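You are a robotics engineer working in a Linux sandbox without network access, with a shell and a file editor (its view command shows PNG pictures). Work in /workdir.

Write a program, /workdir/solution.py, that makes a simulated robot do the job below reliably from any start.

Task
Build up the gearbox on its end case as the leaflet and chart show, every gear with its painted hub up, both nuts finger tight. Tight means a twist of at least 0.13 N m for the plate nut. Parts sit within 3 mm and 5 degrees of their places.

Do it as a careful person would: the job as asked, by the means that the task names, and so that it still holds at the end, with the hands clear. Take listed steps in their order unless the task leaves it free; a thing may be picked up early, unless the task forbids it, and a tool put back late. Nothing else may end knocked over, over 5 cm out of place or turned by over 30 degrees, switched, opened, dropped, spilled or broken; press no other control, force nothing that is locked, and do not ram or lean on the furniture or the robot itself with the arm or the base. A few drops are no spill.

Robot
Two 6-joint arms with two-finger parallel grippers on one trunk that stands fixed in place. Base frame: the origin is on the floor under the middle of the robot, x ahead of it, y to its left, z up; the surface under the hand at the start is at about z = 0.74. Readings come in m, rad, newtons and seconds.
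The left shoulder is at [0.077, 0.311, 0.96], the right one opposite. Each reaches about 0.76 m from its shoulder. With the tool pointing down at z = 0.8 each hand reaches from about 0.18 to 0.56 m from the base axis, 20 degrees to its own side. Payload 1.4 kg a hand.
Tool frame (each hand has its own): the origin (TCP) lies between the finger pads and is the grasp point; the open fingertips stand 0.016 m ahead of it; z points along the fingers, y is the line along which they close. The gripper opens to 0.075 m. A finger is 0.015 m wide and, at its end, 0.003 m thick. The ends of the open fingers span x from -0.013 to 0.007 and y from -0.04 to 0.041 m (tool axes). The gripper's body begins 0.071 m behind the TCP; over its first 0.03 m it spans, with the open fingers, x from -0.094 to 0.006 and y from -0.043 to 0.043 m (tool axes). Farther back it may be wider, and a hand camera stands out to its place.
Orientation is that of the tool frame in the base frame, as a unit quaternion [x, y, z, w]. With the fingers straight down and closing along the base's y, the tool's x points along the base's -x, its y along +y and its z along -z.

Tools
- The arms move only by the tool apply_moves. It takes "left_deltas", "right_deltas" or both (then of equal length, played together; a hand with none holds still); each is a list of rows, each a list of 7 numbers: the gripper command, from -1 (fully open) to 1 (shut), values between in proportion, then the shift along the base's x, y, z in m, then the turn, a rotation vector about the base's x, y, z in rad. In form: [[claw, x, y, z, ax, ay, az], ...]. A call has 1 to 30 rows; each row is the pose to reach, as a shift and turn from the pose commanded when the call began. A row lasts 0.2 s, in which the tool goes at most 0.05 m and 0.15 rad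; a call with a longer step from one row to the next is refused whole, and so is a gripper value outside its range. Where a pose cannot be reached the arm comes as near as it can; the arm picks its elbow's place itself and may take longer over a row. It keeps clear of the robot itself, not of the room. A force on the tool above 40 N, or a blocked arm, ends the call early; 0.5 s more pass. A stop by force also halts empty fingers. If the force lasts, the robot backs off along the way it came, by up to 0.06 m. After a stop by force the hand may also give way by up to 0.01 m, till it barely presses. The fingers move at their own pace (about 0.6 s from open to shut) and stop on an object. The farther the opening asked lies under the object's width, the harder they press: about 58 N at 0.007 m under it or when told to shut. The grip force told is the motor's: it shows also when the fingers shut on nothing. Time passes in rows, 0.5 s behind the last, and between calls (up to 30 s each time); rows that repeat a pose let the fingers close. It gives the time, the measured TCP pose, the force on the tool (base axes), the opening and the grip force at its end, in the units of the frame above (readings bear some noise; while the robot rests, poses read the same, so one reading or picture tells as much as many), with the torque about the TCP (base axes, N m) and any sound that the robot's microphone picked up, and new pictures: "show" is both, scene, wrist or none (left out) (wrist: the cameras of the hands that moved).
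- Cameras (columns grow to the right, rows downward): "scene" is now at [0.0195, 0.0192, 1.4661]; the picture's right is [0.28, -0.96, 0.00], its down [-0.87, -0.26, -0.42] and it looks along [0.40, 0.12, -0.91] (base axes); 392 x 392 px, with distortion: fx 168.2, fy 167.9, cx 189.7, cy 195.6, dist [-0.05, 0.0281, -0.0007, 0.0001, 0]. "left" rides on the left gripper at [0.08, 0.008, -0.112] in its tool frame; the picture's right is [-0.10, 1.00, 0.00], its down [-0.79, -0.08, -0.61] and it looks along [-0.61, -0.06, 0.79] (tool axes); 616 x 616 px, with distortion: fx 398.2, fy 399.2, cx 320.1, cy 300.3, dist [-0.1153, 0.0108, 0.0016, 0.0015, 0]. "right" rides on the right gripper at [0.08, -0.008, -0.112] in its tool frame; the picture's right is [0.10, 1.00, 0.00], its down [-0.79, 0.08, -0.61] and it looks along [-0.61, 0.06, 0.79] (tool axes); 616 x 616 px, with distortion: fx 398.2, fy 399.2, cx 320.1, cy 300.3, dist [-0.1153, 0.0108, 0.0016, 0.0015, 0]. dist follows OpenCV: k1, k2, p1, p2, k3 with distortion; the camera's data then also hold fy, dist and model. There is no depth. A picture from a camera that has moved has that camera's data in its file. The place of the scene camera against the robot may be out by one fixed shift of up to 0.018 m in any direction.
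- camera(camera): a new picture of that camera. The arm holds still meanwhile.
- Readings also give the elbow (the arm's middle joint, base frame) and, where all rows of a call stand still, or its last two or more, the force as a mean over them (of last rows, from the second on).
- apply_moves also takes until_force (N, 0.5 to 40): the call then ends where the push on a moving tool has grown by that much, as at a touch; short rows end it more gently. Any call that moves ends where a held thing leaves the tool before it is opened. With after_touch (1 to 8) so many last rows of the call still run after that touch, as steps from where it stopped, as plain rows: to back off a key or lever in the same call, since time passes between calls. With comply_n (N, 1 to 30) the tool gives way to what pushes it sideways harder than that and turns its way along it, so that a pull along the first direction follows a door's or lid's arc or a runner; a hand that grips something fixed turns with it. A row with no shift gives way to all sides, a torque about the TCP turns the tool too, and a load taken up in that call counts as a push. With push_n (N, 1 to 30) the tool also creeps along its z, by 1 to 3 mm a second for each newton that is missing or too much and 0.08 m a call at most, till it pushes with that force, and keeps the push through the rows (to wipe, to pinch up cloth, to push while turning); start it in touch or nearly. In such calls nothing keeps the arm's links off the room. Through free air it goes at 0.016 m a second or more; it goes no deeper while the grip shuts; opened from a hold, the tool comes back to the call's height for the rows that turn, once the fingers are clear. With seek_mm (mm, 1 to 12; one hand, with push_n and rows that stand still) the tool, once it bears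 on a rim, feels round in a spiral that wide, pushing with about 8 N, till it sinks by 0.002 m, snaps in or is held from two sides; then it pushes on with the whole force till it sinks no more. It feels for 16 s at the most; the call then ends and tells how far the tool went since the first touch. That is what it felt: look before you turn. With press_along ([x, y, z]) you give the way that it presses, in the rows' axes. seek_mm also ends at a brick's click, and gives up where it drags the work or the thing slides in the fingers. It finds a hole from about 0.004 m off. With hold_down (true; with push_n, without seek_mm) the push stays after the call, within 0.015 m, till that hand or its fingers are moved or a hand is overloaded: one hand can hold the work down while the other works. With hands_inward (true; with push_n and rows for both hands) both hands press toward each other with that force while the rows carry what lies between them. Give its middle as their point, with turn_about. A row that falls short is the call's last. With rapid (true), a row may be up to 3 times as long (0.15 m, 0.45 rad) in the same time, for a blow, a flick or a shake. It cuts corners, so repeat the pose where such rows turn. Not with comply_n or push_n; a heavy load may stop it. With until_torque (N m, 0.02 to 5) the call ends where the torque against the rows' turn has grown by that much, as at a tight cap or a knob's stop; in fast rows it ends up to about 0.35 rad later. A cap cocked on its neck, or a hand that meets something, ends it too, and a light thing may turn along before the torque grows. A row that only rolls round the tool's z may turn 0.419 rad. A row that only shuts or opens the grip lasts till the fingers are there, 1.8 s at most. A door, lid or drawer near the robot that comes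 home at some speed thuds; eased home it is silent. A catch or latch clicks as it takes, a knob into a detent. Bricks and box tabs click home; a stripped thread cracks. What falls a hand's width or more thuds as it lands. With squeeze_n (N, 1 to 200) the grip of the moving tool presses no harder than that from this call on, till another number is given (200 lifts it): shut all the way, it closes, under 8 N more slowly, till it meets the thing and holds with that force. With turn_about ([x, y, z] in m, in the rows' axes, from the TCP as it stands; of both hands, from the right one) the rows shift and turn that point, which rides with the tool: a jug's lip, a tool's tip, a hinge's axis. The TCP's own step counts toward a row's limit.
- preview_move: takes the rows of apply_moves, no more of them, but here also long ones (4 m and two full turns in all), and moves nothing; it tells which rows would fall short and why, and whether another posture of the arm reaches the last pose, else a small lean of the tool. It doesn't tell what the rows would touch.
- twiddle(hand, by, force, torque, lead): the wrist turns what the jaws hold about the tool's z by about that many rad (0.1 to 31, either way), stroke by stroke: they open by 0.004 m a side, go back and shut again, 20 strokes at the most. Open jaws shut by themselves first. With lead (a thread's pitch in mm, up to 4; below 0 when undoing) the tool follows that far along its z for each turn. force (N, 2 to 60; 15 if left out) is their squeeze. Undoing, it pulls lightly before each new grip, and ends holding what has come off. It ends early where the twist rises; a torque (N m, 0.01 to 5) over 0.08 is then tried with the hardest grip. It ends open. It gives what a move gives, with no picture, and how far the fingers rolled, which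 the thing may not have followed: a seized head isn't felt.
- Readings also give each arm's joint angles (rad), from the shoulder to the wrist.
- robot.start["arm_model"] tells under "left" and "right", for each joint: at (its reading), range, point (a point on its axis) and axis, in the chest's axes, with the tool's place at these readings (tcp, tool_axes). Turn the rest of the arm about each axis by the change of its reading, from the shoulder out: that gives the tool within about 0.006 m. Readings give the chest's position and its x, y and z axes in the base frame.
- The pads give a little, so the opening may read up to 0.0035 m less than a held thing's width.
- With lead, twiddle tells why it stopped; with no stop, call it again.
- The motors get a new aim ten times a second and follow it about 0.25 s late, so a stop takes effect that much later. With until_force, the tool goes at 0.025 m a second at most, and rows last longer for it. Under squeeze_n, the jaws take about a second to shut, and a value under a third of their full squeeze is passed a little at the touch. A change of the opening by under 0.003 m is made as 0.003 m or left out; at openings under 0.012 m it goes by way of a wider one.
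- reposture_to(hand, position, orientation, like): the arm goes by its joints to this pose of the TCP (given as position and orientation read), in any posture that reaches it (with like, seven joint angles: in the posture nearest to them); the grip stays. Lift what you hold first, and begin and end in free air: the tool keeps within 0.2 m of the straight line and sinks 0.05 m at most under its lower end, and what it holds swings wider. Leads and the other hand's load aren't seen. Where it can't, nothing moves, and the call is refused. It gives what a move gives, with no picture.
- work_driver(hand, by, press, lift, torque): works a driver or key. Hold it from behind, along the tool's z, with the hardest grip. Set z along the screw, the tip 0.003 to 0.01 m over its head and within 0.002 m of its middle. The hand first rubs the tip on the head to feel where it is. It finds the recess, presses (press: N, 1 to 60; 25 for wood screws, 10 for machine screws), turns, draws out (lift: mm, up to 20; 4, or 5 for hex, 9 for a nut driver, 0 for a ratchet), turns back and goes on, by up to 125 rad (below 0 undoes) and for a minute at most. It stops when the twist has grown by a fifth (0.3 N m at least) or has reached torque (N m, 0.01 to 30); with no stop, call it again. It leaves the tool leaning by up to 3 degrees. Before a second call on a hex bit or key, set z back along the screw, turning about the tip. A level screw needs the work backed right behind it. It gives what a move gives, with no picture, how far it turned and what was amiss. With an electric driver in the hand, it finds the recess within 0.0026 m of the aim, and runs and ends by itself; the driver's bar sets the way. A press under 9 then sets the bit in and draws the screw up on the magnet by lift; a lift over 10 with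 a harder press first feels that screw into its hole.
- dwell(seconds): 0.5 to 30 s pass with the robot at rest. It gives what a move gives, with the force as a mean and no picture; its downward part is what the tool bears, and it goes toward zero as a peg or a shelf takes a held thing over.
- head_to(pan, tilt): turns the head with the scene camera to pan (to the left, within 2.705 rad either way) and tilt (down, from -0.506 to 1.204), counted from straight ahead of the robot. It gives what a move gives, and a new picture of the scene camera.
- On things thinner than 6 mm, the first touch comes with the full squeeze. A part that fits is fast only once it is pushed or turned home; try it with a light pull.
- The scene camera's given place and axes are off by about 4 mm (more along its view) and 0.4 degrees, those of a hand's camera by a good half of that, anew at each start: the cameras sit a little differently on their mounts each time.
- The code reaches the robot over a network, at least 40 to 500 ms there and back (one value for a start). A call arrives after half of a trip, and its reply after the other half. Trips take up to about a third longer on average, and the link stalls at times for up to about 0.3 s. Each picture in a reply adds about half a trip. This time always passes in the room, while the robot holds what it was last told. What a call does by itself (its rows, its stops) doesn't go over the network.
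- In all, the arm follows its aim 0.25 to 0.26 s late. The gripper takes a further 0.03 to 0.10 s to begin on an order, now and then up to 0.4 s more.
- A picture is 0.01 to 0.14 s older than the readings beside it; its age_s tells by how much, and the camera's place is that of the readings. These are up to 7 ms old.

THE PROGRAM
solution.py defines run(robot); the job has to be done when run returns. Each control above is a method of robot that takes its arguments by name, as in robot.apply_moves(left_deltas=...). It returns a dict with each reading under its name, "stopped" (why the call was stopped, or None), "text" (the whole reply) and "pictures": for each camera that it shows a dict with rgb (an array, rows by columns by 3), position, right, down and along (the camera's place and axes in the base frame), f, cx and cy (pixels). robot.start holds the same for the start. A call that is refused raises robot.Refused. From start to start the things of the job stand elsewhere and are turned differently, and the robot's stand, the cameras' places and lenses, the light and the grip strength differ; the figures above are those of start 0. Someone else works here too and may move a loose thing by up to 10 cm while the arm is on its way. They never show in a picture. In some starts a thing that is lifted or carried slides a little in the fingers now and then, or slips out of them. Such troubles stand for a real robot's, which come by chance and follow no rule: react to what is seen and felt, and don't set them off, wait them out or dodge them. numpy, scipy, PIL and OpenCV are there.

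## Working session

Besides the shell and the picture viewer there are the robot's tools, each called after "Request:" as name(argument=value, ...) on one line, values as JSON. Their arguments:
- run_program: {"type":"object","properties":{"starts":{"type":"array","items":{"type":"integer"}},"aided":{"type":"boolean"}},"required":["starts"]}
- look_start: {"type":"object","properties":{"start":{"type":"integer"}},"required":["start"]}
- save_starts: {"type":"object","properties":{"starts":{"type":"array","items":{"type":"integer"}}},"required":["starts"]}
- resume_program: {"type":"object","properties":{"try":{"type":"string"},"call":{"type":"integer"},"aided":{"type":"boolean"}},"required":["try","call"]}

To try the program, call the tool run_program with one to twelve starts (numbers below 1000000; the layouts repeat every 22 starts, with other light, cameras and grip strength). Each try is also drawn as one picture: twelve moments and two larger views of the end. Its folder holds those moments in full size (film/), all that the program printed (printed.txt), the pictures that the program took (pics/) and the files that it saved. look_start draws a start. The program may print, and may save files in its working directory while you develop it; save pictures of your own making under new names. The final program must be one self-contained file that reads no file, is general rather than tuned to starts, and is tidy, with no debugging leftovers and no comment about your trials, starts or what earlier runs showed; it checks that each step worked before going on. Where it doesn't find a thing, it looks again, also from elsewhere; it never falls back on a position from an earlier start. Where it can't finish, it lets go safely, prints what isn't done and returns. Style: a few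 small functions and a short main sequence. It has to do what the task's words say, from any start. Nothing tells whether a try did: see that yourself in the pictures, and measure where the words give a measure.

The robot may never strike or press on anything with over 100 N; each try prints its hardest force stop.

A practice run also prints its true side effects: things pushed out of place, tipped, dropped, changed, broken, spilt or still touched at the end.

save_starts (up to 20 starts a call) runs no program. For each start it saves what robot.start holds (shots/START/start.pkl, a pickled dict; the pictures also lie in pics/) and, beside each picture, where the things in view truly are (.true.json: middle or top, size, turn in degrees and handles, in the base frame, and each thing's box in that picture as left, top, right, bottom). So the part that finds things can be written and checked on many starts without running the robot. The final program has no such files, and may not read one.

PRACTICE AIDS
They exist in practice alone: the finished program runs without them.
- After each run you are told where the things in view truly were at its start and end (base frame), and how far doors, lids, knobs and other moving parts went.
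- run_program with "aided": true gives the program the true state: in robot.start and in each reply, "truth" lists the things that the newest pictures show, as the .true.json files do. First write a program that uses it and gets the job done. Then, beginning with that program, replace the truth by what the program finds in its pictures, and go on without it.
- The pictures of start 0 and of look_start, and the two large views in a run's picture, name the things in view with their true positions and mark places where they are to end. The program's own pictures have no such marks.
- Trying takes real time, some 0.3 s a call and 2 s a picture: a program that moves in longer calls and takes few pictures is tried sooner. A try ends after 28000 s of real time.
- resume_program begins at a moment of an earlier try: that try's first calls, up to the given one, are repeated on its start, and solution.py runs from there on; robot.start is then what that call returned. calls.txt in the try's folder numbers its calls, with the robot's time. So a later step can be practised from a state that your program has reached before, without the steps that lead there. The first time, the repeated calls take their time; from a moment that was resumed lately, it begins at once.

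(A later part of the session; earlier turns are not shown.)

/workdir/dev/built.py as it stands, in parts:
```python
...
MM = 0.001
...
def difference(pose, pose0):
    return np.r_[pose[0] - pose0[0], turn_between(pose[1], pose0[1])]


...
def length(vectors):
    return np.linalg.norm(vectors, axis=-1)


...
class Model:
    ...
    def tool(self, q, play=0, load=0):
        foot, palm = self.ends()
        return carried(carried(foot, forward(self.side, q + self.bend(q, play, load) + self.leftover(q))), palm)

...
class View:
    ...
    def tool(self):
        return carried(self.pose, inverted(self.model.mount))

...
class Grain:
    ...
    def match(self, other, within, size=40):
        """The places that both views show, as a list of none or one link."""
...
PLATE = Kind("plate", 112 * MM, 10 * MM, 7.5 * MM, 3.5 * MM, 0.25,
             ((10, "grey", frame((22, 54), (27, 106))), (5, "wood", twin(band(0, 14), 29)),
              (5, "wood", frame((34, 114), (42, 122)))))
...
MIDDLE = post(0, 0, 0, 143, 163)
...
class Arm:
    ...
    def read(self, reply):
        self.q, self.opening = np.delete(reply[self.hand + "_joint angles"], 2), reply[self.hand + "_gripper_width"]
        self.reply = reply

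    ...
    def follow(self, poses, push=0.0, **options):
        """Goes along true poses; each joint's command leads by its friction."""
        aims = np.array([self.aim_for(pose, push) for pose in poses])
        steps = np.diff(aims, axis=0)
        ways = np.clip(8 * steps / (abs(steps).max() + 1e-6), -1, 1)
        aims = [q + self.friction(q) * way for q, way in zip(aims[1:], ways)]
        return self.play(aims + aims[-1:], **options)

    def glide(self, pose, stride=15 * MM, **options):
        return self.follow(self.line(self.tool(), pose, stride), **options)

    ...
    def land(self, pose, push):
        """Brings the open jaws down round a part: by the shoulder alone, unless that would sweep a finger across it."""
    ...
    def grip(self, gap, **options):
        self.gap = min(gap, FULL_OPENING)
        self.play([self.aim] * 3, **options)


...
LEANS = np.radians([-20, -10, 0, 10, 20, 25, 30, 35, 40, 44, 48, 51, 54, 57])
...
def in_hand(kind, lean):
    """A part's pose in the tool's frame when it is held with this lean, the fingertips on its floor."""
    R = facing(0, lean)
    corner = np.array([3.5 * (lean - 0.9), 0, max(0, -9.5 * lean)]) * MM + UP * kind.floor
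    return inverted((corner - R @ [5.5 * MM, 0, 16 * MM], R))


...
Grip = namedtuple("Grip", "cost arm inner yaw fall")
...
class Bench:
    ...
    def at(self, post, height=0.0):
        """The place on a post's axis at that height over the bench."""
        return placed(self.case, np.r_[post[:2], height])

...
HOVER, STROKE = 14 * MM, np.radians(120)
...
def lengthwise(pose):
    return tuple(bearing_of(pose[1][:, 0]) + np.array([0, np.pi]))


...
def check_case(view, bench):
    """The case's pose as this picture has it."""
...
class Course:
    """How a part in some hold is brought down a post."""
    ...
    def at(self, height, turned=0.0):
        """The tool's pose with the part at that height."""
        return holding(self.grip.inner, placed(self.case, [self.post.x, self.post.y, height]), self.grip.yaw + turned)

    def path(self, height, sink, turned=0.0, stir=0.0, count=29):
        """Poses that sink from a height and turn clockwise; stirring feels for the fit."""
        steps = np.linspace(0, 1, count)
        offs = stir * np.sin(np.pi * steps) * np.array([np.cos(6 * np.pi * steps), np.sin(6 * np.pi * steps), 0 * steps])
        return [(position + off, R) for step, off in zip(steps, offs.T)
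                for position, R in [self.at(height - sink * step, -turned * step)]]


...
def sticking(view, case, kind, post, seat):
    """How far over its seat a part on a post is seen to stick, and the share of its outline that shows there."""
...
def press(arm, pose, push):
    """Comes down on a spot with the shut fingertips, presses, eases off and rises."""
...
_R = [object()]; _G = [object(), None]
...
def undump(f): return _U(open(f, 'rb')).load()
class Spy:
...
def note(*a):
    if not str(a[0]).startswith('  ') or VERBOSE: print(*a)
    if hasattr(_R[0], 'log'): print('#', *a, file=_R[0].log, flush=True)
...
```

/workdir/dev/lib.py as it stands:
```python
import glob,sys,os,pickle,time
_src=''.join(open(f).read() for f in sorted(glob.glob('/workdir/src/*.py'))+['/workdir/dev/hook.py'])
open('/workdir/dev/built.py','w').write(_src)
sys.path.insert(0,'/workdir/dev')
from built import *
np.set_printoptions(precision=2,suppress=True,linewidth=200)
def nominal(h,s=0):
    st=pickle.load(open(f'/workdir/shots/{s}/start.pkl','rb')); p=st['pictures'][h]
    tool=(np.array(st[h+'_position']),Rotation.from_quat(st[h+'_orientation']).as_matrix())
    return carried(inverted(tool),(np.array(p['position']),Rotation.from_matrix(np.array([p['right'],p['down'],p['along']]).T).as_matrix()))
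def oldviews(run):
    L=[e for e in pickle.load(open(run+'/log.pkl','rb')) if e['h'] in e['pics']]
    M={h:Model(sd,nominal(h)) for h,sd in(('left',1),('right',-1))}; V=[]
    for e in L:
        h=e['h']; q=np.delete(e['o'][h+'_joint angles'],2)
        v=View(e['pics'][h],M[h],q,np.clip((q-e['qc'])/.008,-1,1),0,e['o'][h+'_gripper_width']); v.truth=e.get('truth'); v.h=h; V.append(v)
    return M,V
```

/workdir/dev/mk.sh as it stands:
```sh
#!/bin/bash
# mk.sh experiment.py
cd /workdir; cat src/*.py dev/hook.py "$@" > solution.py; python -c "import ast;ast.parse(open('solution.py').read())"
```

```bash
cd /workdir && cat src/f_plan.py && grep -n "PLATE\|BEARING\|MIDDLE" src/d_find.py src/g_bench.py src/h_work.py
```

```text
# ---------------------------------------------------------------- keeping clear, and choosing grips

def finger_points():
    """Points over one finger's inner and outer face."""
    points = []
    for z, back in zip(np.linspace(16, -50, 10), (-4, -12, -21, -30, -39, -52, -72, -94, -94, -94)):
        for x in np.linspace(back, 6, int((6 - back) / 10) + 2):
            points += [(x, 0, z), (x, 3 + (16 - z) * 0.3 * np.interp(x, (back, 0), (0.3 if z > -35 else 1, 1)), z)]
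    return np.array(points) * MM


FINGER_SKIN = finger_points()
# Balls that fill the gripper's body, its camera and the wrist: x, y, z, radius.
BODY = np.r_[np.c_[spread(np.linspace(-88, 0, 9), np.linspace(-39, 39, 7), [-68, -86]), np.full(126, 7)],
             [(-44, 0, z, 36) for z in (-115, -140, -166)],
             [(x, y, z, 14) for x, z in ((25, -120), (50, -120), (84, -116), (84, -124)) for y in (-10, 10)]] * MM
# Where each hand rests: x, y, z of the tool, heading and lean in degrees.
RESTS = {1: (0.25, 0.52, 1.0, 5, 3), -1: (0.25, -0.34, 1.0, 0, 3)}
LEANS = np.radians([-20, -10, 0, 10, 20, 25, 30, 35, 40, 44, 48, 51, 54, 57])


def balls(side, pose, q, gap):
    """The hand and forearm as balls (x, y, z, radius) in the base frame."""
    skin = np.vstack(fingers(FINGER_SKIN, gap))
    elbow, wrist, palm = linkage(side, q)[1][2:5]
    limb = np.r_[np.linspace(elbow, wrist, 6), [(wrist + palm) / 2]]
    return np.c_[np.r_[placed(pose, np.r_[skin, BODY[:, :3]]), limb], np.r_[np.zeros(len(skin)), BODY[:, 3], [0.042] * 7]]


def clearance(side, balls, obstacles):
    """The least room between an arm's balls and upright cylinders (x, y, radius, top), the other arm at rest, or the bench."""
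    other = np.linspace(SHOULDER[:2] * [1, -side], RESTS[-side][:2], 5)
    obstacles = np.r_[obstacles, [(x, y, 0.11, 0.6) for x, y in other]]
    near = obstacles[cdist(obstacles[:, :2], balls[::9, :2]).min(1) < 0.16]
    beside, above = cdist(balls[:, :2], near[:, :2]) - near[:, 2], balls[:, 2:3] - BENCH - near[:, 3]
    room = np.hypot(np.maximum(beside, 0), np.maximum(above, 0)) + np.minimum(np.maximum(beside, above), 0)
    room = np.minimum(room.min(1, initial=1.0), np.where(balls[:, 3] > 0, balls[:, 2] - BENCH, 1.0))
    return (room - balls[:, 3]).min()


def in_hand(kind, lean):
    """A part's pose in the tool's frame when it is held with this lean, the fingertips on its floor."""
    R = facing(0, lean)
    corner = np.array([3.5 * (lean - 0.9), 0, max(0, -9.5 * lean)]) * MM + UP * kind.floor
    return inverted((corner - R @ [5.5 * MM, 0, 16 * MM], R))


def makeshift(kind, lean):
    """A hold that only serves to take a part from an awkward place: across the plate, or short of a far part's middle."""
    change = (np.zeros(3), rot_z(np.pi / 2)) if kind is PLATE else (np.array([3 * MM * (lean > 0.6), 0, 0]), np.eye(3))
    return carried(in_hand(kind, lean), change)


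def rolled(part):
    """For a held part that had fallen over: how nearly upright a roll of the hand can bring it (1 is fully),
    and the bench under it then, as a pose in the tool's frame."""
    proper = Part(part.kind.proper, carried(part.pose, part.kind.lie))
    axis, (leans, ahead) = proper.pose[1][:, 2], ((-0.55, 0.95), 0) if proper.kind is NUT else ((-1.03,), 32 * MM)
    R = max((facing(0, lean).T for lean in leans), key=lambda R: axis @ R[:, 2])
    hull = placed(proper.pose, proper.hull()) @ R
    floor = min(hull[:, 2].min(), (FINGER_SKIN @ R)[:, 2].min() - 2 * MM)
    return axis @ R[:, 2], (R @ [hull[:, 0].mean() + ahead, 0, floor], R)


def thickness(kind, inner):
    """How thick a part is between the jaws."""
    return 56 * MM if kind is PLATE and abs(inner[1][1, 0]) > 0.7 else 2 * kind.neck


def lean_of(inner):
    return np.arctan2(-inner[1][0, 2], -inner[1][2, 2])


def holding(inner, place, yaw):
    """The tool's pose at which a held part stands upright at a place."""
    return carried((place, rot_z(yaw)), inverted(inner))


@dataclass
class Site:
    """Where a part is taken or left, at one of the `yaws` if any are given. The jaws open by `spare`; the hand comes
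    down by `rise`, may stop short by one of the `falls`, turns by `swing` either way, and needs `room` all round."""
    place: np.ndarray
    obstacles: np.ndarray
    spare: float
    yaws: tuple = ()
    rise: float = 40 * MM
    falls: tuple = (0.0,)
    swing: float = 0.0
    room: float = 3 * MM


Grip = namedtuple("Grip", "cost arm inner yaw fall")


def cheapest(grips):
    return min(grips, key=lambda grip: grip.cost)


def strain(arm, pose):
    """How awkward a pose is for the arm."""
    q = arm.model.readings_for(pose)
    if slack(q) < 0.05:
        return np.inf
    return 0.05 / slack(q) + 3 * max(0, 1.1 - q[2]) ** 2 + (q[4] - np.pi / 2) ** 2 + 0.1 * q[5] ** 2


def best_grip(arm, kind, inner, site):
    """The best heading for an arm that holds a part so at a site; its cost is infinite if there is none."""
    tries, best, gap = [], Grip(np.inf, arm, inner, 0, 0), thickness(kind, inner) + site.spare
    for yaw in site.yaws or bearing_of(site.place - arm.model.shoulder) + np.radians(np.arange(-105, 106, 7.5)):
        poses = [holding(inner, site.place, yaw + by) for by in {-site.swing, 0, site.swing}]
        cost = max(strain(arm, raised(pose, by)) for pose in poses for by in (0, site.rise))
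        tries.append((cost + 2.5 * (lean_of(inner) - 0.4) ** 2, yaw, poses))
    for (cost, yaw, poses), fall in product(sorted(tries, key=lambda t: t[0]), site.falls):
        if cost + 20 * fall < best.cost:
            room = min(clearance(arm.side, balls(arm.side, low, arm.model.readings_for(low), gap), site.obstacles)
                       for low in (raised(pose, fall) for pose in poses))
            if room > site.room:
                best = cheapest([best, Grip(cost + 20 * fall + max(0, 1 - room / 0.01) ** 2 * 2, arm, inner, yaw, fall)])
    return best


def grips(arms, kind, site, hold=in_hand, leans=LEANS):
    """The possible ways to hold a part at a site, the best first."""
    ways = [best_grip(arm, kind, hold(kind, lean), site) for arm in arms for lean in leans]
    return sorted((grip for grip in ways if grip.cost < np.inf), key=lambda grip: grip.cost)


def route(arm, pose, obstacles):
    """Commands for a way to a pose that rises over everything in between, and the least room along it."""
    start, best = arm.tool(), (-1.0, None)
    for height, draw in spread([0.965, 1.0, 1.04], [0, 0.08, 0.16]):
        tops = []
        for position, R in (start, pose):
            out = (position - arm.model.shoulder) * [1, 1, 0]
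            back = min(draw, max(length(out) - 0.35, 0)) * out / length(out)
            tops.append((np.r_[(position - back)[:2], max(height, position[2])], R))
        up, down = ([arm.aim_for(p) for p in arm.line(*leg, 0.035)] for leg in ((start, tops[0]), (tops[1], pose)))
        aims, room = arm.through(up[1:] + down[:1] + down), 20 * MM
        for q in aims[len(arm.through(up[1:2])) - 1:]:
            tool = arm.model.tool(q + arm.droop(q, arm.load()))
            ends = min(length(tool[0] - end[0]) for end in (start, pose))
            body = np.vstack([balls(arm.side, tool, q, arm.opening)] + ([arm.held.balls(tool)] if arm.held else []))
            room = min(room, clearance(arm.side, body, obstacles) + max(0, 20 * MM - ends / 4))
        best = max(best, (room, aims), key=lambda b: b[0])
        if room > 19 * MM:
            break
    return best


src/d_find.py:43:BEARING = Kind("bearing", 21 * MM, 12 * MM, 21 * MM, 0, 0.08,
src/d_find.py:48:PLATE = Kind("plate", 112 * MM, 10 * MM, 7.5 * MM, 3.5 * MM, 0.25,
src/d_find.py:273:MIDDLE = post(0, 0, 0, 143, 163)
src/d_find.py:278:    edges, cap = [block_outline(78 * MM, 128 * MM, 8 * MM, eye)], np.eye(6)[2] * MIDDLE.foot
src/d_find.py:283:        edges += [part_outline(PLATE, eye - cap[:3]) + cap]
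src/d_find.py:320:    if kind is PLATE:
src/d_find.py:333:    elif kind is BEARING:
src/g_bench.py:3:STOCK = {PLATE: 1, WHITE: 1, YELLOW: 2, GREEN: 2, BLUE: 2, ORANGE: 1, RED: 1, BEARING: 2, HUB: 2, SLEEVE: 4, NUT: 2}
src/g_bench.py:33:        if self.kind is PLATE:
src/g_bench.py:35:            return [(x, y, 12 * MM, z + PLATE.height) for x, y, _ in spots]
src/g_bench.py:40:        step = {PLATE: np.pi, LYING_NUT: np.pi, NUT: np.pi / 3}.get(self.kind)
src/g_bench.py:45:        if self.kind is PLATE:
src/g_bench.py:46:            return np.vstack([rectangle(28 * MM, 108 * MM, z, 12)[:, :3] for z in (0, PLATE.height)])
src/g_bench.py:103:            plan, yaws = (coarse, np.radians(np.arange(-90, 90, 3))) if kind is PLATE else (fine, (0.0,))
src/g_bench.py:136:        for spot, yaw in product(spots, np.radians(np.arange(0, 180, 22.5)) if kind is PLATE else [0.0]):
src/h_work.py:58:    fixed = part.kind is PLATE or part.kind is LYING_NUT and room > 0
src/h_work.py:65:    if kind is PLATE:
src/h_work.py:113:        most, step = {NUT: (27, 6), UPSET_NUT: (27, 6), LYING_NUT: (12, 6), PLATE: (3, 1)}.get(guess.kind, (0, 1))
src/h_work.py:166:    high = grasp(arm, holding(grip.inner, part.pose[0], grip.yaw), width, 0.4 if part.sort() in (NUT, PLATE) else 1)
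```

```bash
cd /workdir && cat src/h_work.py
```

```text
# ---------------------------------------------------------------- taking parts and standing them down

HOVER, STROKE = 14 * MM, np.radians(120)


def travel(arm, bench, pose, look=True):
    """Takes the hand over everything to a pose, and there a picture."""
    if arm.adrift:
        arm.glide(raised(arm.tool(), max(0.96 - arm.tool()[0][2], 0)), 0.035)
        arm.reposture(arm.aim)
    room, aims = route(arm, pose, bench.obstacles())
    if room < 19 * MM:
        note('  room', room * 1e3)
    if room < 0:
        raise Trouble(f"the {arm.hand} arm has no free way")
    done = arm.play(aims + aims[-1:], look)
    check_grip(arm)
    if not done:
        raise Trouble(f"the {arm.hand} arm was stopped on its way")
    if look:
        orient(arm, bench)


def check_grip(arm):
    if arm.held and arm.opening < thickness(arm.held.kind, arm.held.pose) - 7 * MM:
        kind, arm.held = arm.held.kind, None
        raise Trouble(f"the {kind.name} slipped out")


def park(arms, bench, but=None):
    """Takes the arms to their resting places."""
    for arm in arms:
        rest = look_pose(*LOOKS[arm.hand][-1])
        if arm is not but:
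            if length(arm.tool()[0] - rest[0]) > 0.04:
                travel(arm, bench, rest, look=False)
            arm.adrift = True


def orient(arm, bench):
    """Places the arm's newest picture on the map."""
    view, clear = arm.view, arm.view.clear.copy()
    bench.hide_case(view)
    if arm.held:
        view.hide(arm.held.balls(view.tool())[:, :3])
    before = view.tool()
    count = locate(view, bench.grains)
    view.clear = clear
    note('   loc', count, difference(view.tool(), before) * 1e3)


def lengthwise(pose):
    return tuple(bearing_of(pose[1][:, 0]) + np.array([0, np.pi]))


def loose_site(bench, part, room=3 * MM):
    """Where a part lies; a lying nut is taken across its axis unless there is no room to spare."""
    fixed = part.kind is PLATE or part.kind is LYING_NUT and room > 0
    return Site(part.pose[0], bench.obstacles(part), 12 * MM, lengthwise(part.pose) if fixed else (), room=room)


def post_site(bench, kind, post):
    seat = bench.seat(post)
    site = Site(bench.at(post, seat), bench.obstacles(), 10 * MM, rise=post.top + HOVER - seat)
    if kind is PLATE:
        return replace(site, spare=6 * MM, yaws=lengthwise(bench.case), falls=(10 * MM,))
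    if kind is NUT:
        return replace(site, spare=16 * MM, swing=STROKE / 2)
    return replace(site, falls=tuple(np.arange(4 * MM, np.clip(post.top - seat - 10 * MM, 5 * MM, 55 * MM), 8 * MM)))


def put_grips(arms, bench, kind, post):
    """The ways to hold a part on its post; if possible only those in which the hand's camera sees it well."""
    site = post_site(bench, kind, post)
    return grips(arms, kind, site, leans=LEANS[3:8]) or grips(arms, kind, site)


def through_grips(bench, part, puts):
    """Grips on a loose part whose hold also serves for one of the grips `puts`, each with the cost of both."""
    site = loose_site(bench, part)
    takes = [(best_grip(put.arm, part.kind, put.inner, site), put) for put in puts]
    return [take._replace(cost=take.cost + put.cost) for take, put in takes if take.cost < np.inf]


def plain_grips(arms, bench, part):
    """Grips on a loose part; on a fallen one they cost the less, the nearer to upright they can roll it."""
    for take in grips(arms, part.kind, loose_site(bench, part)):
        held = Part(part.kind, carried(inverted(holding(take.inner, part.pose[0], take.yaw)), part.pose))
        yield take._replace(cost=take.cost + 12 * (1 - rolled(held)[0])) if part.down else take


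def choices(arms, bench, kind, puts):
    """Ways to take a part of a kind, the handiest first: the grip, the part, and whether the hold serves to mount it."""
    leans = np.radians(np.arange(-20, 58, 1.5))
    tiers = ((lambda part: [] if part.kind.proper else through_grips(bench, part, puts), True),
             (lambda part: plain_grips(arms, bench, part), False),
             (lambda part: grips(arms, part.kind, loose_site(bench, part, -2 * MM), makeshift, leans), False))
    for takes, direct in tiers:
        ways = [(take, part, direct) for part in bench.parts if part.sort() is kind for take in takes(part)]
        yield from sorted(ways, key=lambda way: way[0].cost)


def size_up(view, part):
    """A loose part as a close picture shows it, or None; a nut may lie on any face."""
    guesses, best, doubt = [part], (0.3, None), [3 * MM, 3 * MM, 1.5 * MM, 0, 0, 0.05]
    if part.down:
        pose, share = part.measure(view, part.pose, np.zeros((1, 6)), np.divide(doubt, 3))
        return replace(part, pose=pose) if share > 0.5 else part
    if part.kind is NUT:
        lies = [(UPSET_NUT, 0), *product([LYING_NUT], np.radians(np.arange(0, 360, 30)))]
        guesses += [Part(kind, (part.pose[0], rot_z(yaw))) for kind, yaw in lies]
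    for guess in guesses:
        most, step = {NUT: (27, 6), UPSET_NUT: (27, 6), LYING_NUT: (12, 6), PLATE: (3, 1)}.get(guess.kind, (0, 1))
        level = spread(*[np.arange(-16, 17) * MM] * 2, [0], [0], [0], np.radians(np.arange(-most, most + 1, step)))
        moves = level if guess.kind.proper else np.r_[level, level @ block_diag(view.pose[1], np.eye(3)).T]
        pose, share = guess.measure(view, guess.pose, moves, doubt)
        if share > max(best[0], 0.5 if guess.kind.proper else 0):
            best = share, Part(guess.kind, pose, bool(guess.kind.proper))
    note('   see %.2f' % best[0], best[1] and best[1].kind.name, best[1] and difference(best[1].pose, part.pose) * 1e3)
    return best[1]


def inspect(arm, bench, part, grip):
    """Measures a loose part from close by; gives the grip that fits it as it lies, or None if that needs a new plan."""
    try:
        travel(arm, bench, raised(holding(grip.inner, part.pose[0], grip.yaw), 40 * MM))
        keep('see', arm.view, part)
        seen = size_up(arm.view, part)
        if not seen:
            raise Trouble(f"the {part.kind.name} is not where it seemed to be")
    except Trouble:
        bench.forget(part)
        raise
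    as_thought = seen.down == part.down and length((seen.pose[0] - part.pose[0])[:2]) < 7 * MM
    part.kind, part.pose, part.down = seen.kind, seen.pose, seen.down
    yaw = part.squared(grip.yaw)
    square = replace(loose_site(bench, part, 0), yaws=(yaw,))
    if part.sort() is NUT and (abs(yaw - grip.yaw) > 0.55 or best_grip(arm, part.kind, grip.inner, square).cost == np.inf):
        yaw = grip.yaw
    return grip._replace(yaw=yaw) if as_thought else None


def grasp(arm, low, width, push):
    """Lands round a part and shuts the jaws; if they catch on what lies under its neck, once more a little higher."""
    for _ in range(4):
        arm.land(low, push)
        note('   landed', difference(arm.tool(), low) * 1e3)
        if abs(arm.tool()[0][2] - low[0][2] - 0.3 * MM) < 2.5 * MM:
            break
    arm.grip(0, squeeze_n=200)
    if arm.opening > width + 4 * MM:
        arm.grip(width + 12 * MM)
        arm.glide(raised(low, 3 * MM), 1 * MM)
        arm.grip(0)
    note('   down', difference(arm.tool(), low) * 1e3, 'width %.1f' % (arm.opening * 1e3), arm.reply[arm.hand + '_force'])
    return arm.tool()[0][2] - low[0][2]


def pick(bench, part, grip):
    """Takes a loose part, after a close look at it; True if the hold is as it was meant to be."""
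    arm, kind, width = grip.arm, part.kind, thickness(part.kind, grip.inner)
    arm.gap = min(width + 12 * MM, FULL_OPENING)
    grip = inspect(arm, bench, part, grip)
    if not grip:
        return False
    high = grasp(arm, holding(grip.inner, part.pose[0], grip.yaw), width, 0.4 if part.sort() in (NUT, PLATE) else 1)
    bench.parts.remove(part)
    miss = abs(arm.opening - width + 1 * MM)
    if miss > (7 if kind.proper or kind is NUT else 3) * MM or high > 9 * MM:
        arm.grip(width + 12 * MM)
        raise Trouble(f"the {kind.name} was not gripped well")
    position, R = carried(inverted(arm.tool()), part.pose if kind.proper else (part.pose[0], rot_z(part.squared(grip.yaw))))
    arm.held = Part(kind, (position * [1, 0, 1], R))
    return high < 4 * MM and miss < 3 * MM


def resting_place(arm, bench, kind, inner, puts):
    """The tool's pose that stands a part on a free place from which one of the grips `puts` can fetch it."""
    ways, handy = [], [0.38, 0.15 * (puts[0].arm if puts else arm).side, BENCH]
    for pose in sorted(bench.free_places(kind), key=lambda pose: length(pose[0] - handy)):
        leave = best_grip(arm, kind, inner, loose_site(bench, Part(kind, pose)))
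        if leave.cost < np.inf:
            fetch = min((take.cost for take in through_grips(bench, Part(kind, pose), puts[:4])), default=99)
            ways.append((leave.cost + fetch, holding(inner, pose[0], leave.yaw)))
            if sum(way[0] < 99 for way in ways) == 8 or len(ways) == 40:
                break
    if not ways:
        raise Trouble(f"there is no place for the {kind.name}")
    return min(ways, key=lambda way: way[0])[1]


def stand_down(arm, bench, puts=()):
    """Stands the held part on the bench; one that had fallen over is rolled so that it settles on its next face."""
    kind, inner, after = arm.held.kind, arm.held.pose, arm.held.kind
    if kind.proper and (kind.proper is NUT or rolled(arm.held)[0] > 0.3):
        inner, after = rolled(arm.held)[1], kind.proper
    low = resting_place(arm, bench, after, inner, puts)
    note('   stand', after.name, low[0] * 1e3, np.degrees([lean_of(inner), bearing_of(carried(low, inner)[1][:, 0])]))
    travel(arm, bench, raised(low, 25 * MM), look=False)
    arm.settle(low, 12 * MM)
    arm.lower(low[0][2], 1)
    position, R = carried(arm.tool(), inner)
    bench.parts.append(Part(after, standing(position, bearing_of(R[:, 0]))))
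    arm.held = None
    arm.grip(thickness(kind, inner) + 12 * MM)
    arm.glide(raised(low, 30 * MM))


def look_again(arms, bench, near):
    """Looks for what is missing: first round a place, then all over the bench."""
    sights = sorted(zip(bench.grains, [(arm, look) for arm in arms for look in LOOKS[arm.hand]]),
                    key=lambda sight: length(sight[0].view.pose[0] - near) + 1 - sight[0].view.sees(near[None])[0])
    views = []
    for batch, least in ((sights[:2], 0.35), (sights[2:5], 0.25), (sights[5:], 0.08)):
        if not bench.missing():
            return
        for _, (arm, look) in sorted(batch, key=lambda sight: sight[1][0].side):
            park(arms, bench, but=arm)
            arm.gap = FULL_OPENING
            travel(arm, bench, look_pose(*look))
            bench.hide_case(arm.view)
            views.append(arm.view)
        keep('look', views, bench)
        bench.search(views, least, fallen=True)
```

```bash
cd /workdir && cat > dev/t43.py <<'E'
import sys,glob,re
for r in sys.argv[1:]:
  for d in sorted(glob.glob(f'runs/{r}_start*')):
    try: L=open(d+'/log.txt').read().split('\n')
    except: continue
    on=False;out=[]
    for l in L:
        if '> plate' in l: on=True
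        if '> nut' in l: on=False
        if on:
            m=re.match(r'#\s+(seat|on|at) ([\d.]+ )?\[(.*?)\]',l)
            if m:
                v=[float(x) for x in m[3].split()]
                out.append(f"{m[1]} {v[2]:.1f}"+(f"/{v[3]:.0f}" if m[1]=='seat' else ''))
    if out: print(d[5:],' '.join(out))
E
python dev/t43.py 03? 04?; ls runs/042_start44/*state* | tail -2; ls runs/042_start47/*state* | tail -2;  ls runs/042_start23/*state* | tail -2
```

```text
032_start16 on -0.5 on -0.9 on -8.1 seat 0.9/-0
032_start18 on -11.5 seat 0.0/0
032_start7 on -1.0 on -12.7 seat -0.2/-0
032_start9 on -11.0 seat -0.0/0
035_start22 at -7.7 on -11.8 seat 7.0/-0
035_start23 at -8.1 on -8.1 seat 4.4/-40
035_start24 at -11.8 on -11.8 seat 7.0/-60
035_start25 at -8.0 on -13.0 seat 0.3/-0
035_start26 at -8.7 on -8.7 seat -0.5/-0
035_start27 at -8.1 on -8.1 seat 1.4/0
035_start28 at -7.1 on -11.8 seat 0.0/0
035_start30 at -4.9 on -13.0 seat 5.7/-60 seat 2.9/-40
035_start31 at 0.1 on 0.3 at -5.6 on -12.0 seat 7.6/20
035_start33 at -2.2 on -12.2 seat -0.4/0
036_start29 at -10.1 on -10.1 seat -0.0/0 seat -0.4/-0 seat -0.2/0
036_start32 at -8.2 on -8.2 seat -0.5/-0 seat -0.2/-0 seat -0.2/-0
036_start34 at -7.6 on -13.9 seat -0.0/0 seat -0.4/0 seat -0.3/0
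036_start36 at -6.3 on -13.0 seat 5.8/60 seat 5.3/60 seat 1.1/-0
036_start38 at -6.5 on -11.0 seat -0.6/0 seat -0.3/-0 seat -0.5/0
036_start39 at -8.8 on -8.8 seat -0.3/-0 seat -0.5/-0 seat -0.5/-0
036_start40 at -10.4 on -10.4 seat -0.5/-0 seat -0.2/-0 seat -0.4/-0
036_start41 at -0.7 on -12.3 seat -0.1/-0 seat -0.0/-0 seat -0.1/-0
042_start23 at -1.7 on -13.4 seat 4.0/-40 seat 4.4/-10 seat 3.7/-10 seat 3.0/-20
042_start37 at -8.2 on -8.2 seat 0.2/-0 seat -0.4/0
042_start44 at -6.9 on -10.6 seat 6.8/-20 seat 5.6/-0 seat 4.6/-10 seat 3.9/-20
042_start45 at -7.3 on -14.8 seat 0.2/0 seat -0.2/0
042_start46 at -0.6 on -14.1 seat -0.1/0 seat -0.4/0
042_start47 at -10.1 on -10.1 seat 3.8/30 seat 3.2/30 seat 3.0/20 seat 2.6/30
042_start48 at -7.2 on -11.2 seat 1.1/0 seat 1.0/0
042_start49 at -9.7 on -9.7 seat 0.7/0 seat -0.3/-0
042_start50 at -7.2 on -12.2 seat 1.0/-0 seat -0.2/-0
042_start51 at -10.3 on -10.3 seat 0.5/0 seat -0.3/-0
042_start52 at -2.2 on -13.0 seat 6.0/-60 seat -0.5/-0
042_start53 at -9.3 on -9.3 seat 6.1/60 seat 0.2/0
runs/042_start44/k279_state.pkl
runs/042_start44/k334_state.pkl
runs/042_start47/k395_state.pkl
runs/042_start47/k465_state.pkl
runs/042_start23/k307_state.pkl
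runs/042_start23/k382_state.pkl
```

```bash
cd /workdir && cat > dev/e11.py <<'E'
def run(robot):
    robot=_R[0]=Spy(robot)
    T={862:'44/k334',1186:'47/k465',967:'23/k382'}
    f=T[min(T,key=lambda t:abs(t-robot.start['t']))]
    arms,bench=undump(f'/workdir/runs/042_start{f}_state.pkl')
    arm,post=arms[0],MIDDLE
    try:
        case=check_case(arm.view,bench)
        cs=[Course(Grip(0,arm,in_hand(PLATE,lean),yaw,0),case,post) for lean in LEANS for yaw in lengthwise(bench.case)]
        course=min(cs,key=lambda c:length(difference(c.at(post.top+HOVER),arm.tool())[3:]))
        arm.grip(2*PLATE.neck+8*MM,look=True)
        high=sticking(arm.view,course.case,PLATE,post,post.foot)[0]
        for k in range(3):
            low=course.at(post.foot+6.5*MM)
            arm.land(low,0.3)
            note('landed',difference(arm.tool(),low)*1e3)
            arm.grip(0)
            note('width %.1f'%(arm.opening*1e3))
            arm.follow(course.path(post.foot+6.5*MM,-6*MM,stir=2*MM,count=15),push=-3)
            note('lifted',difference(arm.tool(),low)*1e3,arm.reply['left_force'],'width %.1f'%(arm.opening*1e3))
            arm.grip(2*PLATE.neck+8*MM)
            arm.glide(course.at(post.top+HOVER),9*MM,look=True)
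            high=sticking(arm.view,check_case(arm.view,bench),PLATE,post,post.foot)[0]
            note('high %.1f'%(high*1e3))
            if high<2*MM: break
    except Exception: note(traceback.format_exc())
E
dev/mk.sh dev/e11.py
```

```text
(no output)
```

Request:
resume_program(try="042_start44", call=334)

```text
start 44: the program ran to its end; ended at 906 s after 22 calls; force stops 0; side effects: none; picture: runs/043_start44/film.png
truly, at the start (base frame, m): eighteen tooth gear middle [0.594, 0.49, 0.75], turned -88.0 degrees; forty tooth gear middle [0.47, 0.716, 0.75], turned -24.0 degrees; twenty-three tooth gear middle [0.406, 0.601, 0.75], turned -47.0 degrees; spacer sleeve middle [0.394, -0.055, 0.745], turned -145.0 degrees; synchro hub middle [0.575, -0.233, 0.745], turned -58.0 degrees; twenty-three tooth gear middle [0.26, 0.323, 0.75], turned 103.0 degrees; thirty-five tooth gear middle [0.306, 0.508, 0.75], turned 41.0 degrees; spacer sleeve middle [0.267, -0.258, 0.745], turned 68.0 degrees; spacer sleeve middle [0.394, -0.133, 0.745], turned 134.0 degrees; twenty-seven tooth gear middle [0.291, 0.631, 0.75], turned 57.0 degrees; thirty-one tooth gear middle [0.414, 0.49, 0.75], turned 100.0 degrees; spacer sleeve middle [0.258, 0.039, 0.745], turned 49.0 degrees; synchro hub middle [0.26, -0.166, 0.745], turned -34.0 degrees; thirty-one tooth gear middle [0.566, 0.388, 0.75], turned 22.0 degrees; twenty-seven tooth gear middle [0.436, 0.395, 0.75], turned 158.0 degrees; sealed bearing middle [0.361, -0.214, 0.746], turned -64.0 degrees
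truly, at the end (base frame, m): eighteen tooth gear middle [0.4, 0.239, 0.78], turned 174.0 degrees; forty tooth gear middle [0.4, 0.181, 0.78], turned -47.0 degrees; twenty-three tooth gear middle [0.365, 0.259, 0.78], turned -88.0 degrees; synchro hub middle [0.4, 0.181, 0.855], turned -11.0 degrees; twenty-three tooth gear middle [0.4, 0.239, 0.81], turned 169.0 degrees; thirty-five tooth gear middle [0.4, 0.181, 0.81], turned 14.0 degrees; twenty-seven tooth gear middle [0.4, 0.239, 0.84], turned -22.0 degrees; thirty-one tooth gear middle [0.4, 0.181, 0.84], turned 75.0 degrees; thirty-one tooth gear middle [0.4, 0.239, 0.87], turned 2.0 degrees; twenty-seven tooth gear middle [0.4, 0.181, 0.87], turned 125.0 degrees; sealed bearing middle [0.4, 0.181, 0.886], turned -47.0 degrees; sealed bearing middle [0.4, 0.239, 0.886], turned -40.0 degrees; bearing plate middle [0.4, 0.21, 0.891], turned 90.0 degrees; plate nut middle [0.391, 0.014, 0.747], turned -134.0 degrees; plate nut middle [0.626, -0.07, 0.747], turned -79.0 degrees; leaflet middle [0.759, 0.422, 0.873], turned -94.0 degrees
landed [ 0.2 -1.7  1.2 -6.9 -4.3  0.9]
width 13.8
lifted [-0.3  0.6  3.7  6.8  1.4  2.6] [1.6, -0.5, -4.4] width 13.8
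high 6.3
landed [-0.5 -2.1 -0.5 -2.5  3.8 -0.9]
width 13.8
lifted [-0.2  1.1  1.8  4.5  6.2  4.3] [1.7, -0.9, -5.3] width 13.8
high 6.0
landed [-0.6 -3.1 -0.1 -3.2  3.8 -1.5]
width 13.8
lifted [-0.4  1.2  2.   5.1  7.1  3.4] [1.6, -0.6, -4.9] width 13.8
high 5.8
```

```bash
cd /workdir; grep '^#' runs/043_start44/log.txt; ls runs/043_start44 runs/043_start44/pics runs/043_start44/film; cat dev/ov.py
```

```text
#    case 0.47 [-0.1  0.4  0.3  0.1 -0.3 -0.2]
#    seat 0.58 [ -0.2   0.6   3.9 -10.   -0.    0. ]
#    poise [ 0.6  0.3 11.2] [ 3.2 -0.7  1.2 -1.7 -3.6 -1.8]
# landed [ 0.2 -1.7  1.2 -6.9 -4.3  0.9]
# width 13.8
# lifted [-0.3  0.6  3.7  6.8  1.4  2.6] [1.6, -0.5, -4.4] width 13.8
#    case 0.36 [ 0.7  0.9  0.9  0.5 -0.7 -0.2]
#    seat 0.71 [ -0.3   0.1   3.1 -30.   -0.    0. ]
# high 6.3
#    poise [-0.3  0.5 12.7] [ 3.7  0.4  0.5 -1.6 -3.5 -1.5]
# landed [-0.5 -2.1 -0.5 -2.5  3.8 -0.9]
# width 13.8
# lifted [-0.2  1.1  1.8  4.5  6.2  4.3] [1.7, -0.9, -5.3] width 13.8
#    case 0.47 [ 0.5  0.7  1.3  1.2 -0.2 -0.5]
#    seat 0.69 [ -0.2   0.2   2.8 -30.    0.    0. ]
# high 6.0
#    poise [ 0.3 -1.9 12.9] [ 2.4 -0.2  1.9 -2.4 -3.5 -2.2]
# landed [-0.6 -3.1 -0.1 -3.2  3.8 -1.5]
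# width 13.8
# lifted [-0.4  1.2  2.   5.1  7.1  3.4] [1.6, -0.6, -4.9] width 13.8
#    case 0.49 [-0.4  0.1  0.7  2.5 -1.1 -1.6]
#    seat 0.62 [ -0.2   0.3   2.5 -30.    0.    0. ]
# high 5.8
runs/043_start44:
calls.txt
film
film.png
k001_after.pkl
k008_after.pkl
k015_after.pkl
k022_after.pkl
log.txt
pics
printed.txt
solution.py

runs/043_start44/film:
00_0s.png
01_27s.png
02_81s.png
03_127s.png
04_171s.png
05_225s.png
06_279s.png
07_349s.png
08_435s.png
09_603s.png
10_746s.png
11_906s.png

runs/043_start44/pics:
381_left.json
381_left.png
382_left.json
382_left.png
390_left.json
390_left.png
397_left.json
397_left.png
404_left.json
404_left.png
import sys; sys.path.insert(0,'/workdir/dev')
from lib import *
def crop(view,centre,sets,half=70,sc=4,label='',gamma=.7):
    c=np.clip(view.project(centre[None])[0].astype(int),half,616-half); x0,y0=c-half
    im=cv2.resize(view.rgb[y0:y0+2*half,x0:x0+2*half],None,fx=sc,fy=sc,interpolation=cv2.INTER_CUBIC)
    im=np.ascontiguousarray((255*(im[...,::-1]/255.)**gamma).astype(np.uint8))
    for pts,col in sets:
        for p in view.project(pts): cv2.circle(im,tuple(np.rint((p-(x0,y0)+.5)*sc-.5).astype(int).tolist()),1,col,-1)
    im=np.ascontiguousarray(im[::-1,::-1]); cv2.putText(im,label,(3,14),0,.5,(0,0,255),1); return im
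def sheet(ims,cols,out='/workdir/pics/m.png'):
    ims=list(ims)
    while len(ims)%cols: ims.append(ims[0]*0)
    cv2.imwrite(out,np.vstack([np.hstack(ims[i:i+cols]) for i in range(0,len(ims),cols)]))
def outl(view,kind,pose): return placed(pose,part_outline(kind,placed(inverted(pose),view.pose[0]))[:,:3])
def caseo(view,case): return placed(case,case_outline(placed(inverted(case),view.pose[0]))[:,:3])
def show(f,**k):
    o=undump(f); v=o[0]; lab=f.split('/')[-2][4:]+f.split('/')[-1][:-4]
    if '_see' in f or '_grip' in f: return crop(v,o[1].pose[0]+UP*.01,[(outl(v,o[1].kind,o[1].pose),(255,0,255))],label=lab,**k)
    if '_over' in f:
        P=carried(v.tool(),o[1].pose); return crop(v,P[0],[(outl(v,o[1].kind,P),(255,0,255)),(caseo(v,o[2]),(0,255,0))],label=lab,**k)
    if '_after' in f: return crop(v,o[1][-1].pose[0]+UP*.01,[(outl(v,o[1][-1].kind,o[1][-1].pose),(255,0,255)),(caseo(v,o[2]),(0,255,0))],label=lab,**k)
if __name__=='__main__':
    cols,half,sc=map(int,sys.argv[1:4])
    sheet([show(f,half=half,sc=sc) for f in sys.argv[4:]],cols)
```

View /workdir/runs/043_start44/film.png

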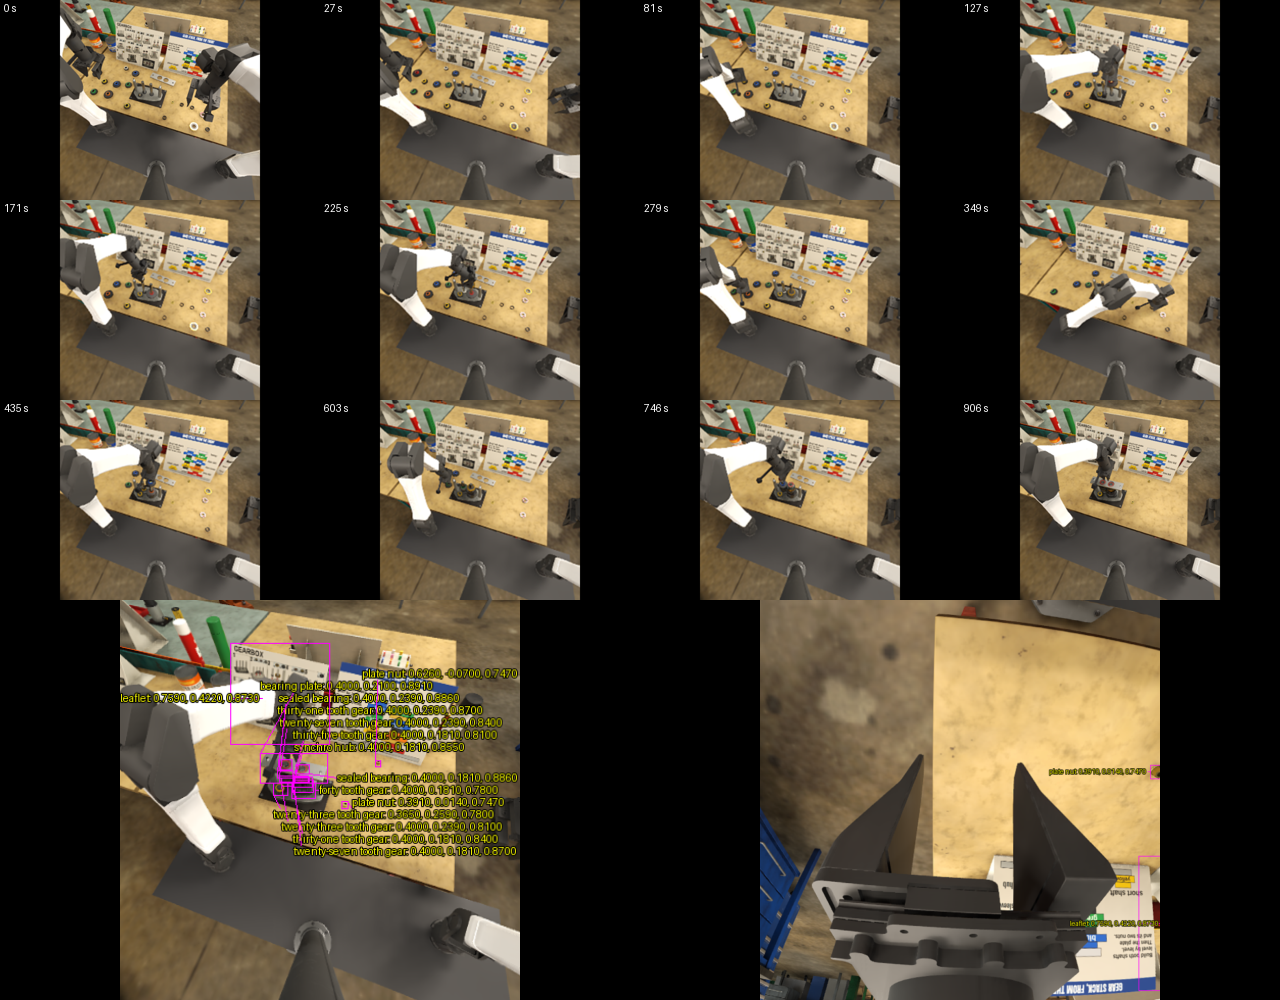

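```bash
cd /workdir && python - <<'E'
import cv2,numpy as np
ims=[cv2.imread(f'runs/043_start44/pics/{n}_left.png') for n in (382,404)]
o=[cv2.resize(i[130:380,60:560][::-1,::-1],None,fx=3,fy=3,interpolation=cv2.INTER_CUBIC) for i in ims]
cv2.imwrite('pics/m.png',(255*(np.vstack(o)/255.)**.75).astype(np.uint8))
E
```

```text
(no output)
```

View /workdir/pics/m.png

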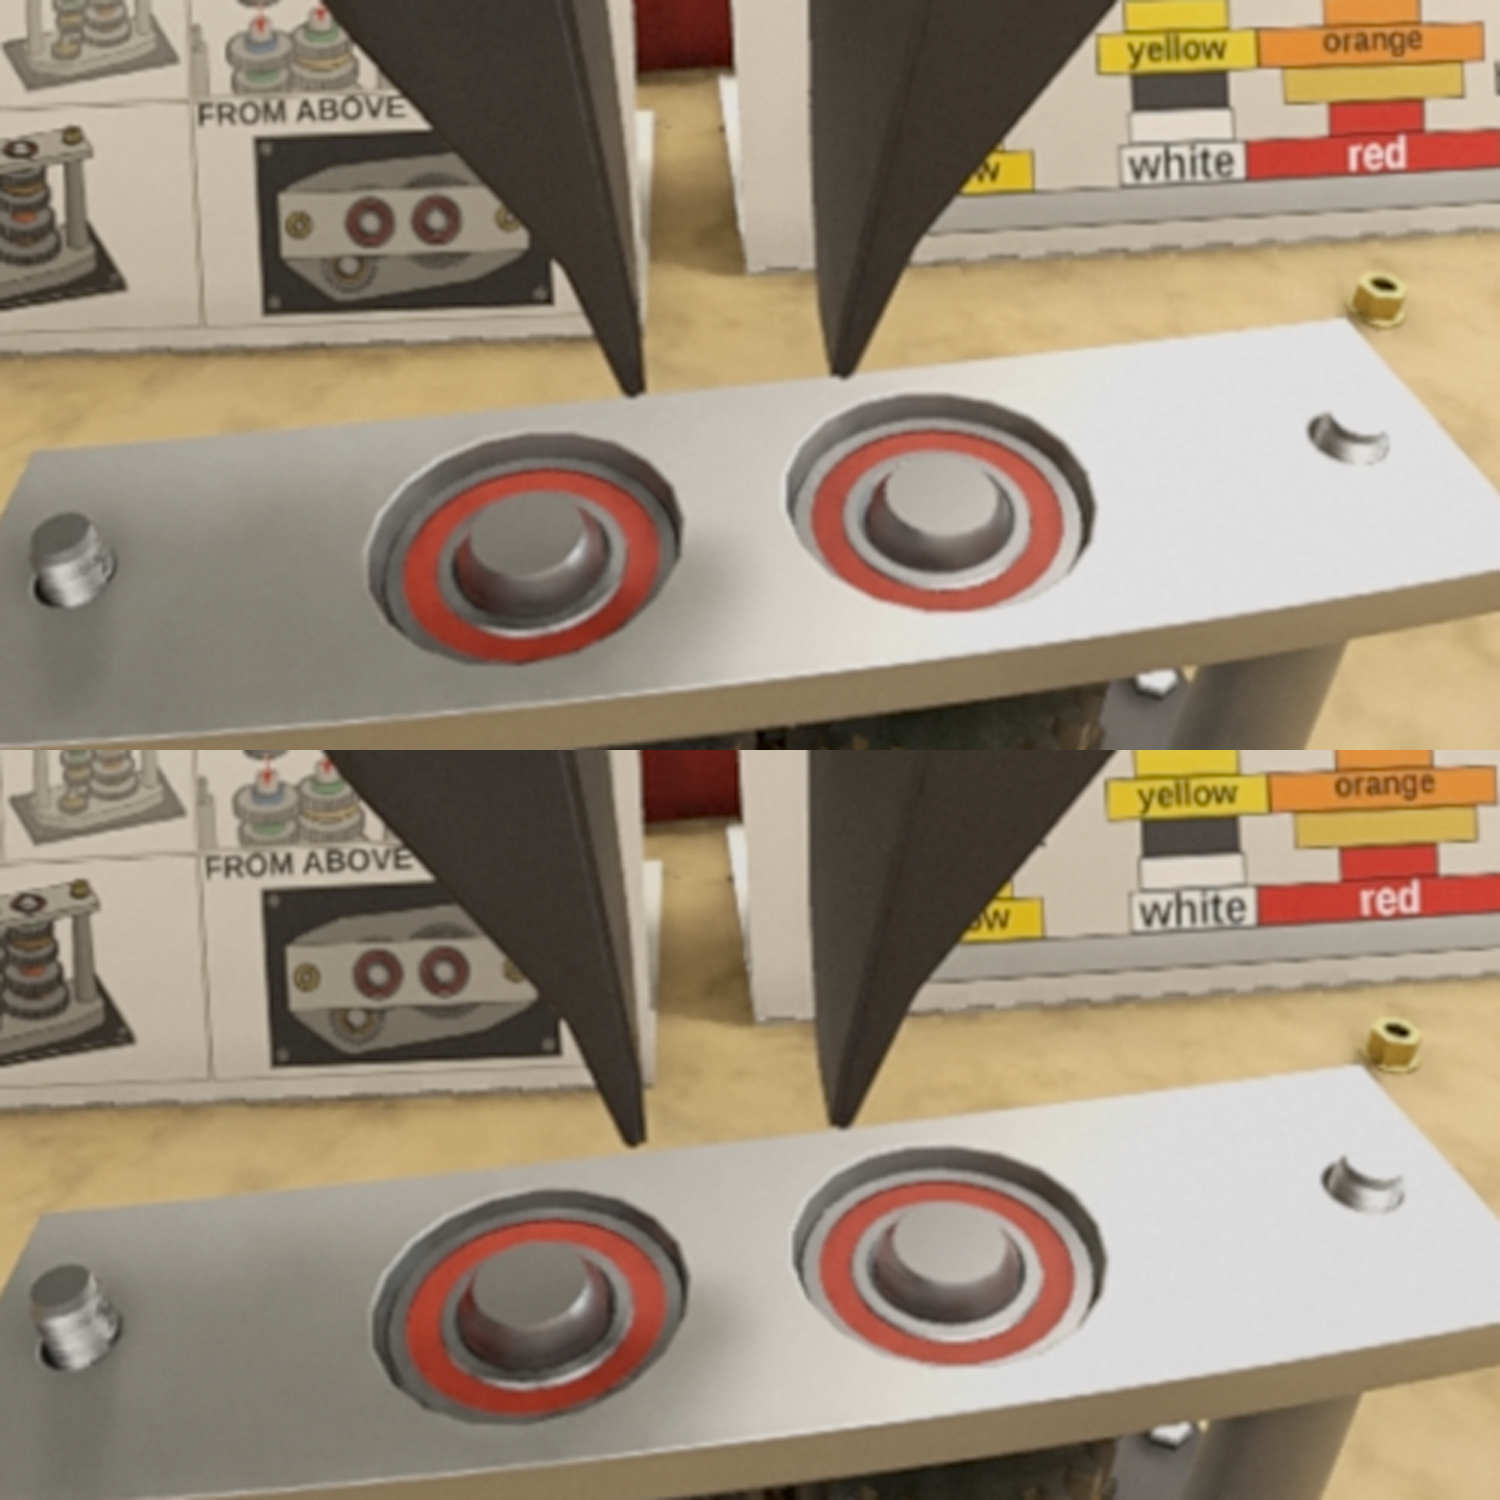

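```bash
cd /workdir && cat > dev/e11h.py <<'E'
def setup(robot):
    robot=_R[0]=Spy(robot)
    T={862:'44/k334',1186:'47/k465',967:'23/k382'}
    f=T[min(T,key=lambda t:abs(t-robot.start['t']))]
    arms,bench=undump(f'/workdir/runs/042_start{f}_state.pkl')
    arm,post=arms[0],MIDDLE
    case=check_case(arm.view,bench)
    cs=[Course(Grip(0,arm,in_hand(PLATE,lean),yaw,0),case,post) for lean in LEANS for yaw in lengthwise(bench.case)]
    course=min(cs,key=lambda c:length(difference(c.at(post.top+HOVER),arm.tool())[3:]))
    def peek():
        arm.glide(course.at(post.top+HOVER),9*MM,look=True)
        high=sticking(arm.view,check_case(arm.view,bench),PLATE,post,post.foot)[0]
        note('high %.1f'%(high*1e3),[(t['name'][:8],round(t['middle'][2]*1e3,1),t.get('turn_deg',t.get('turn'))) for t in robot.truth or [] if 'bearing' in t['name']])
        return high
    return arms,bench,arm,post,course,peek
E
cat > dev/e11.py <<'E'
def run(robot):
    try:
        arms,bench,arm,post,course,peek=setup(robot)
        for push in (16,24,32):
            press(arm,course.at(post.foot+4*MM),push)
            if peek()<2*MM: break
    except Exception: note(traceback.format_exc())
E
dev/mk.sh dev/e11h.py dev/e11.py; head -c 600 shots/0/pics/*scene*.true.json
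```

```text
{"time_s": 0.0, "things": [{"name": "eighteen tooth gear", "centre": [0.593, 0.49, 0.75], "size": [0.035, 0.035, 0.02], "yaw": -88.0, "tilt": 0, "foot_top_z": [0.74, 0.76], "box": [136, 134, 144, 141]}, {"name": "forty tooth gear", "centre": [0.469, 0.716, 0.75], "size": [0.079, 0.079, 0.02], "yaw": -24.0, "tilt": 0, "foot_top_z": [0.74, 0.76], "box": [85, 141, 101, 152]}, {"name": "twenty-three tooth gear", "centre": [0.406, 0.601, 0.75], "size": [0.045, 0.045, 0.02], "yaw": -47.0, "tilt": 0, "foot_top_z": [0.74, 0.76], "box": [100, 155, 111, 164]}, {"name": "spacer sleeve", "centre": [0.394,
```

```bash
cd /workdir && sed -i "s/(t\['name'\]\[:8\],round(t\['middle'\]\[2\]\*1e3,1),t.get('turn_deg',t.get('turn')))/(t['centre'],t['yaw'],t['tilt'],t['foot_top_z'])/" dev/e11h.py && sed -i 's/        for push in (16,24,32):/        peek()\n        for push in (16,24,32):/' dev/e11.py && dev/mk.sh dev/e11h.py dev/e11.py
```

```text
(no output)
```

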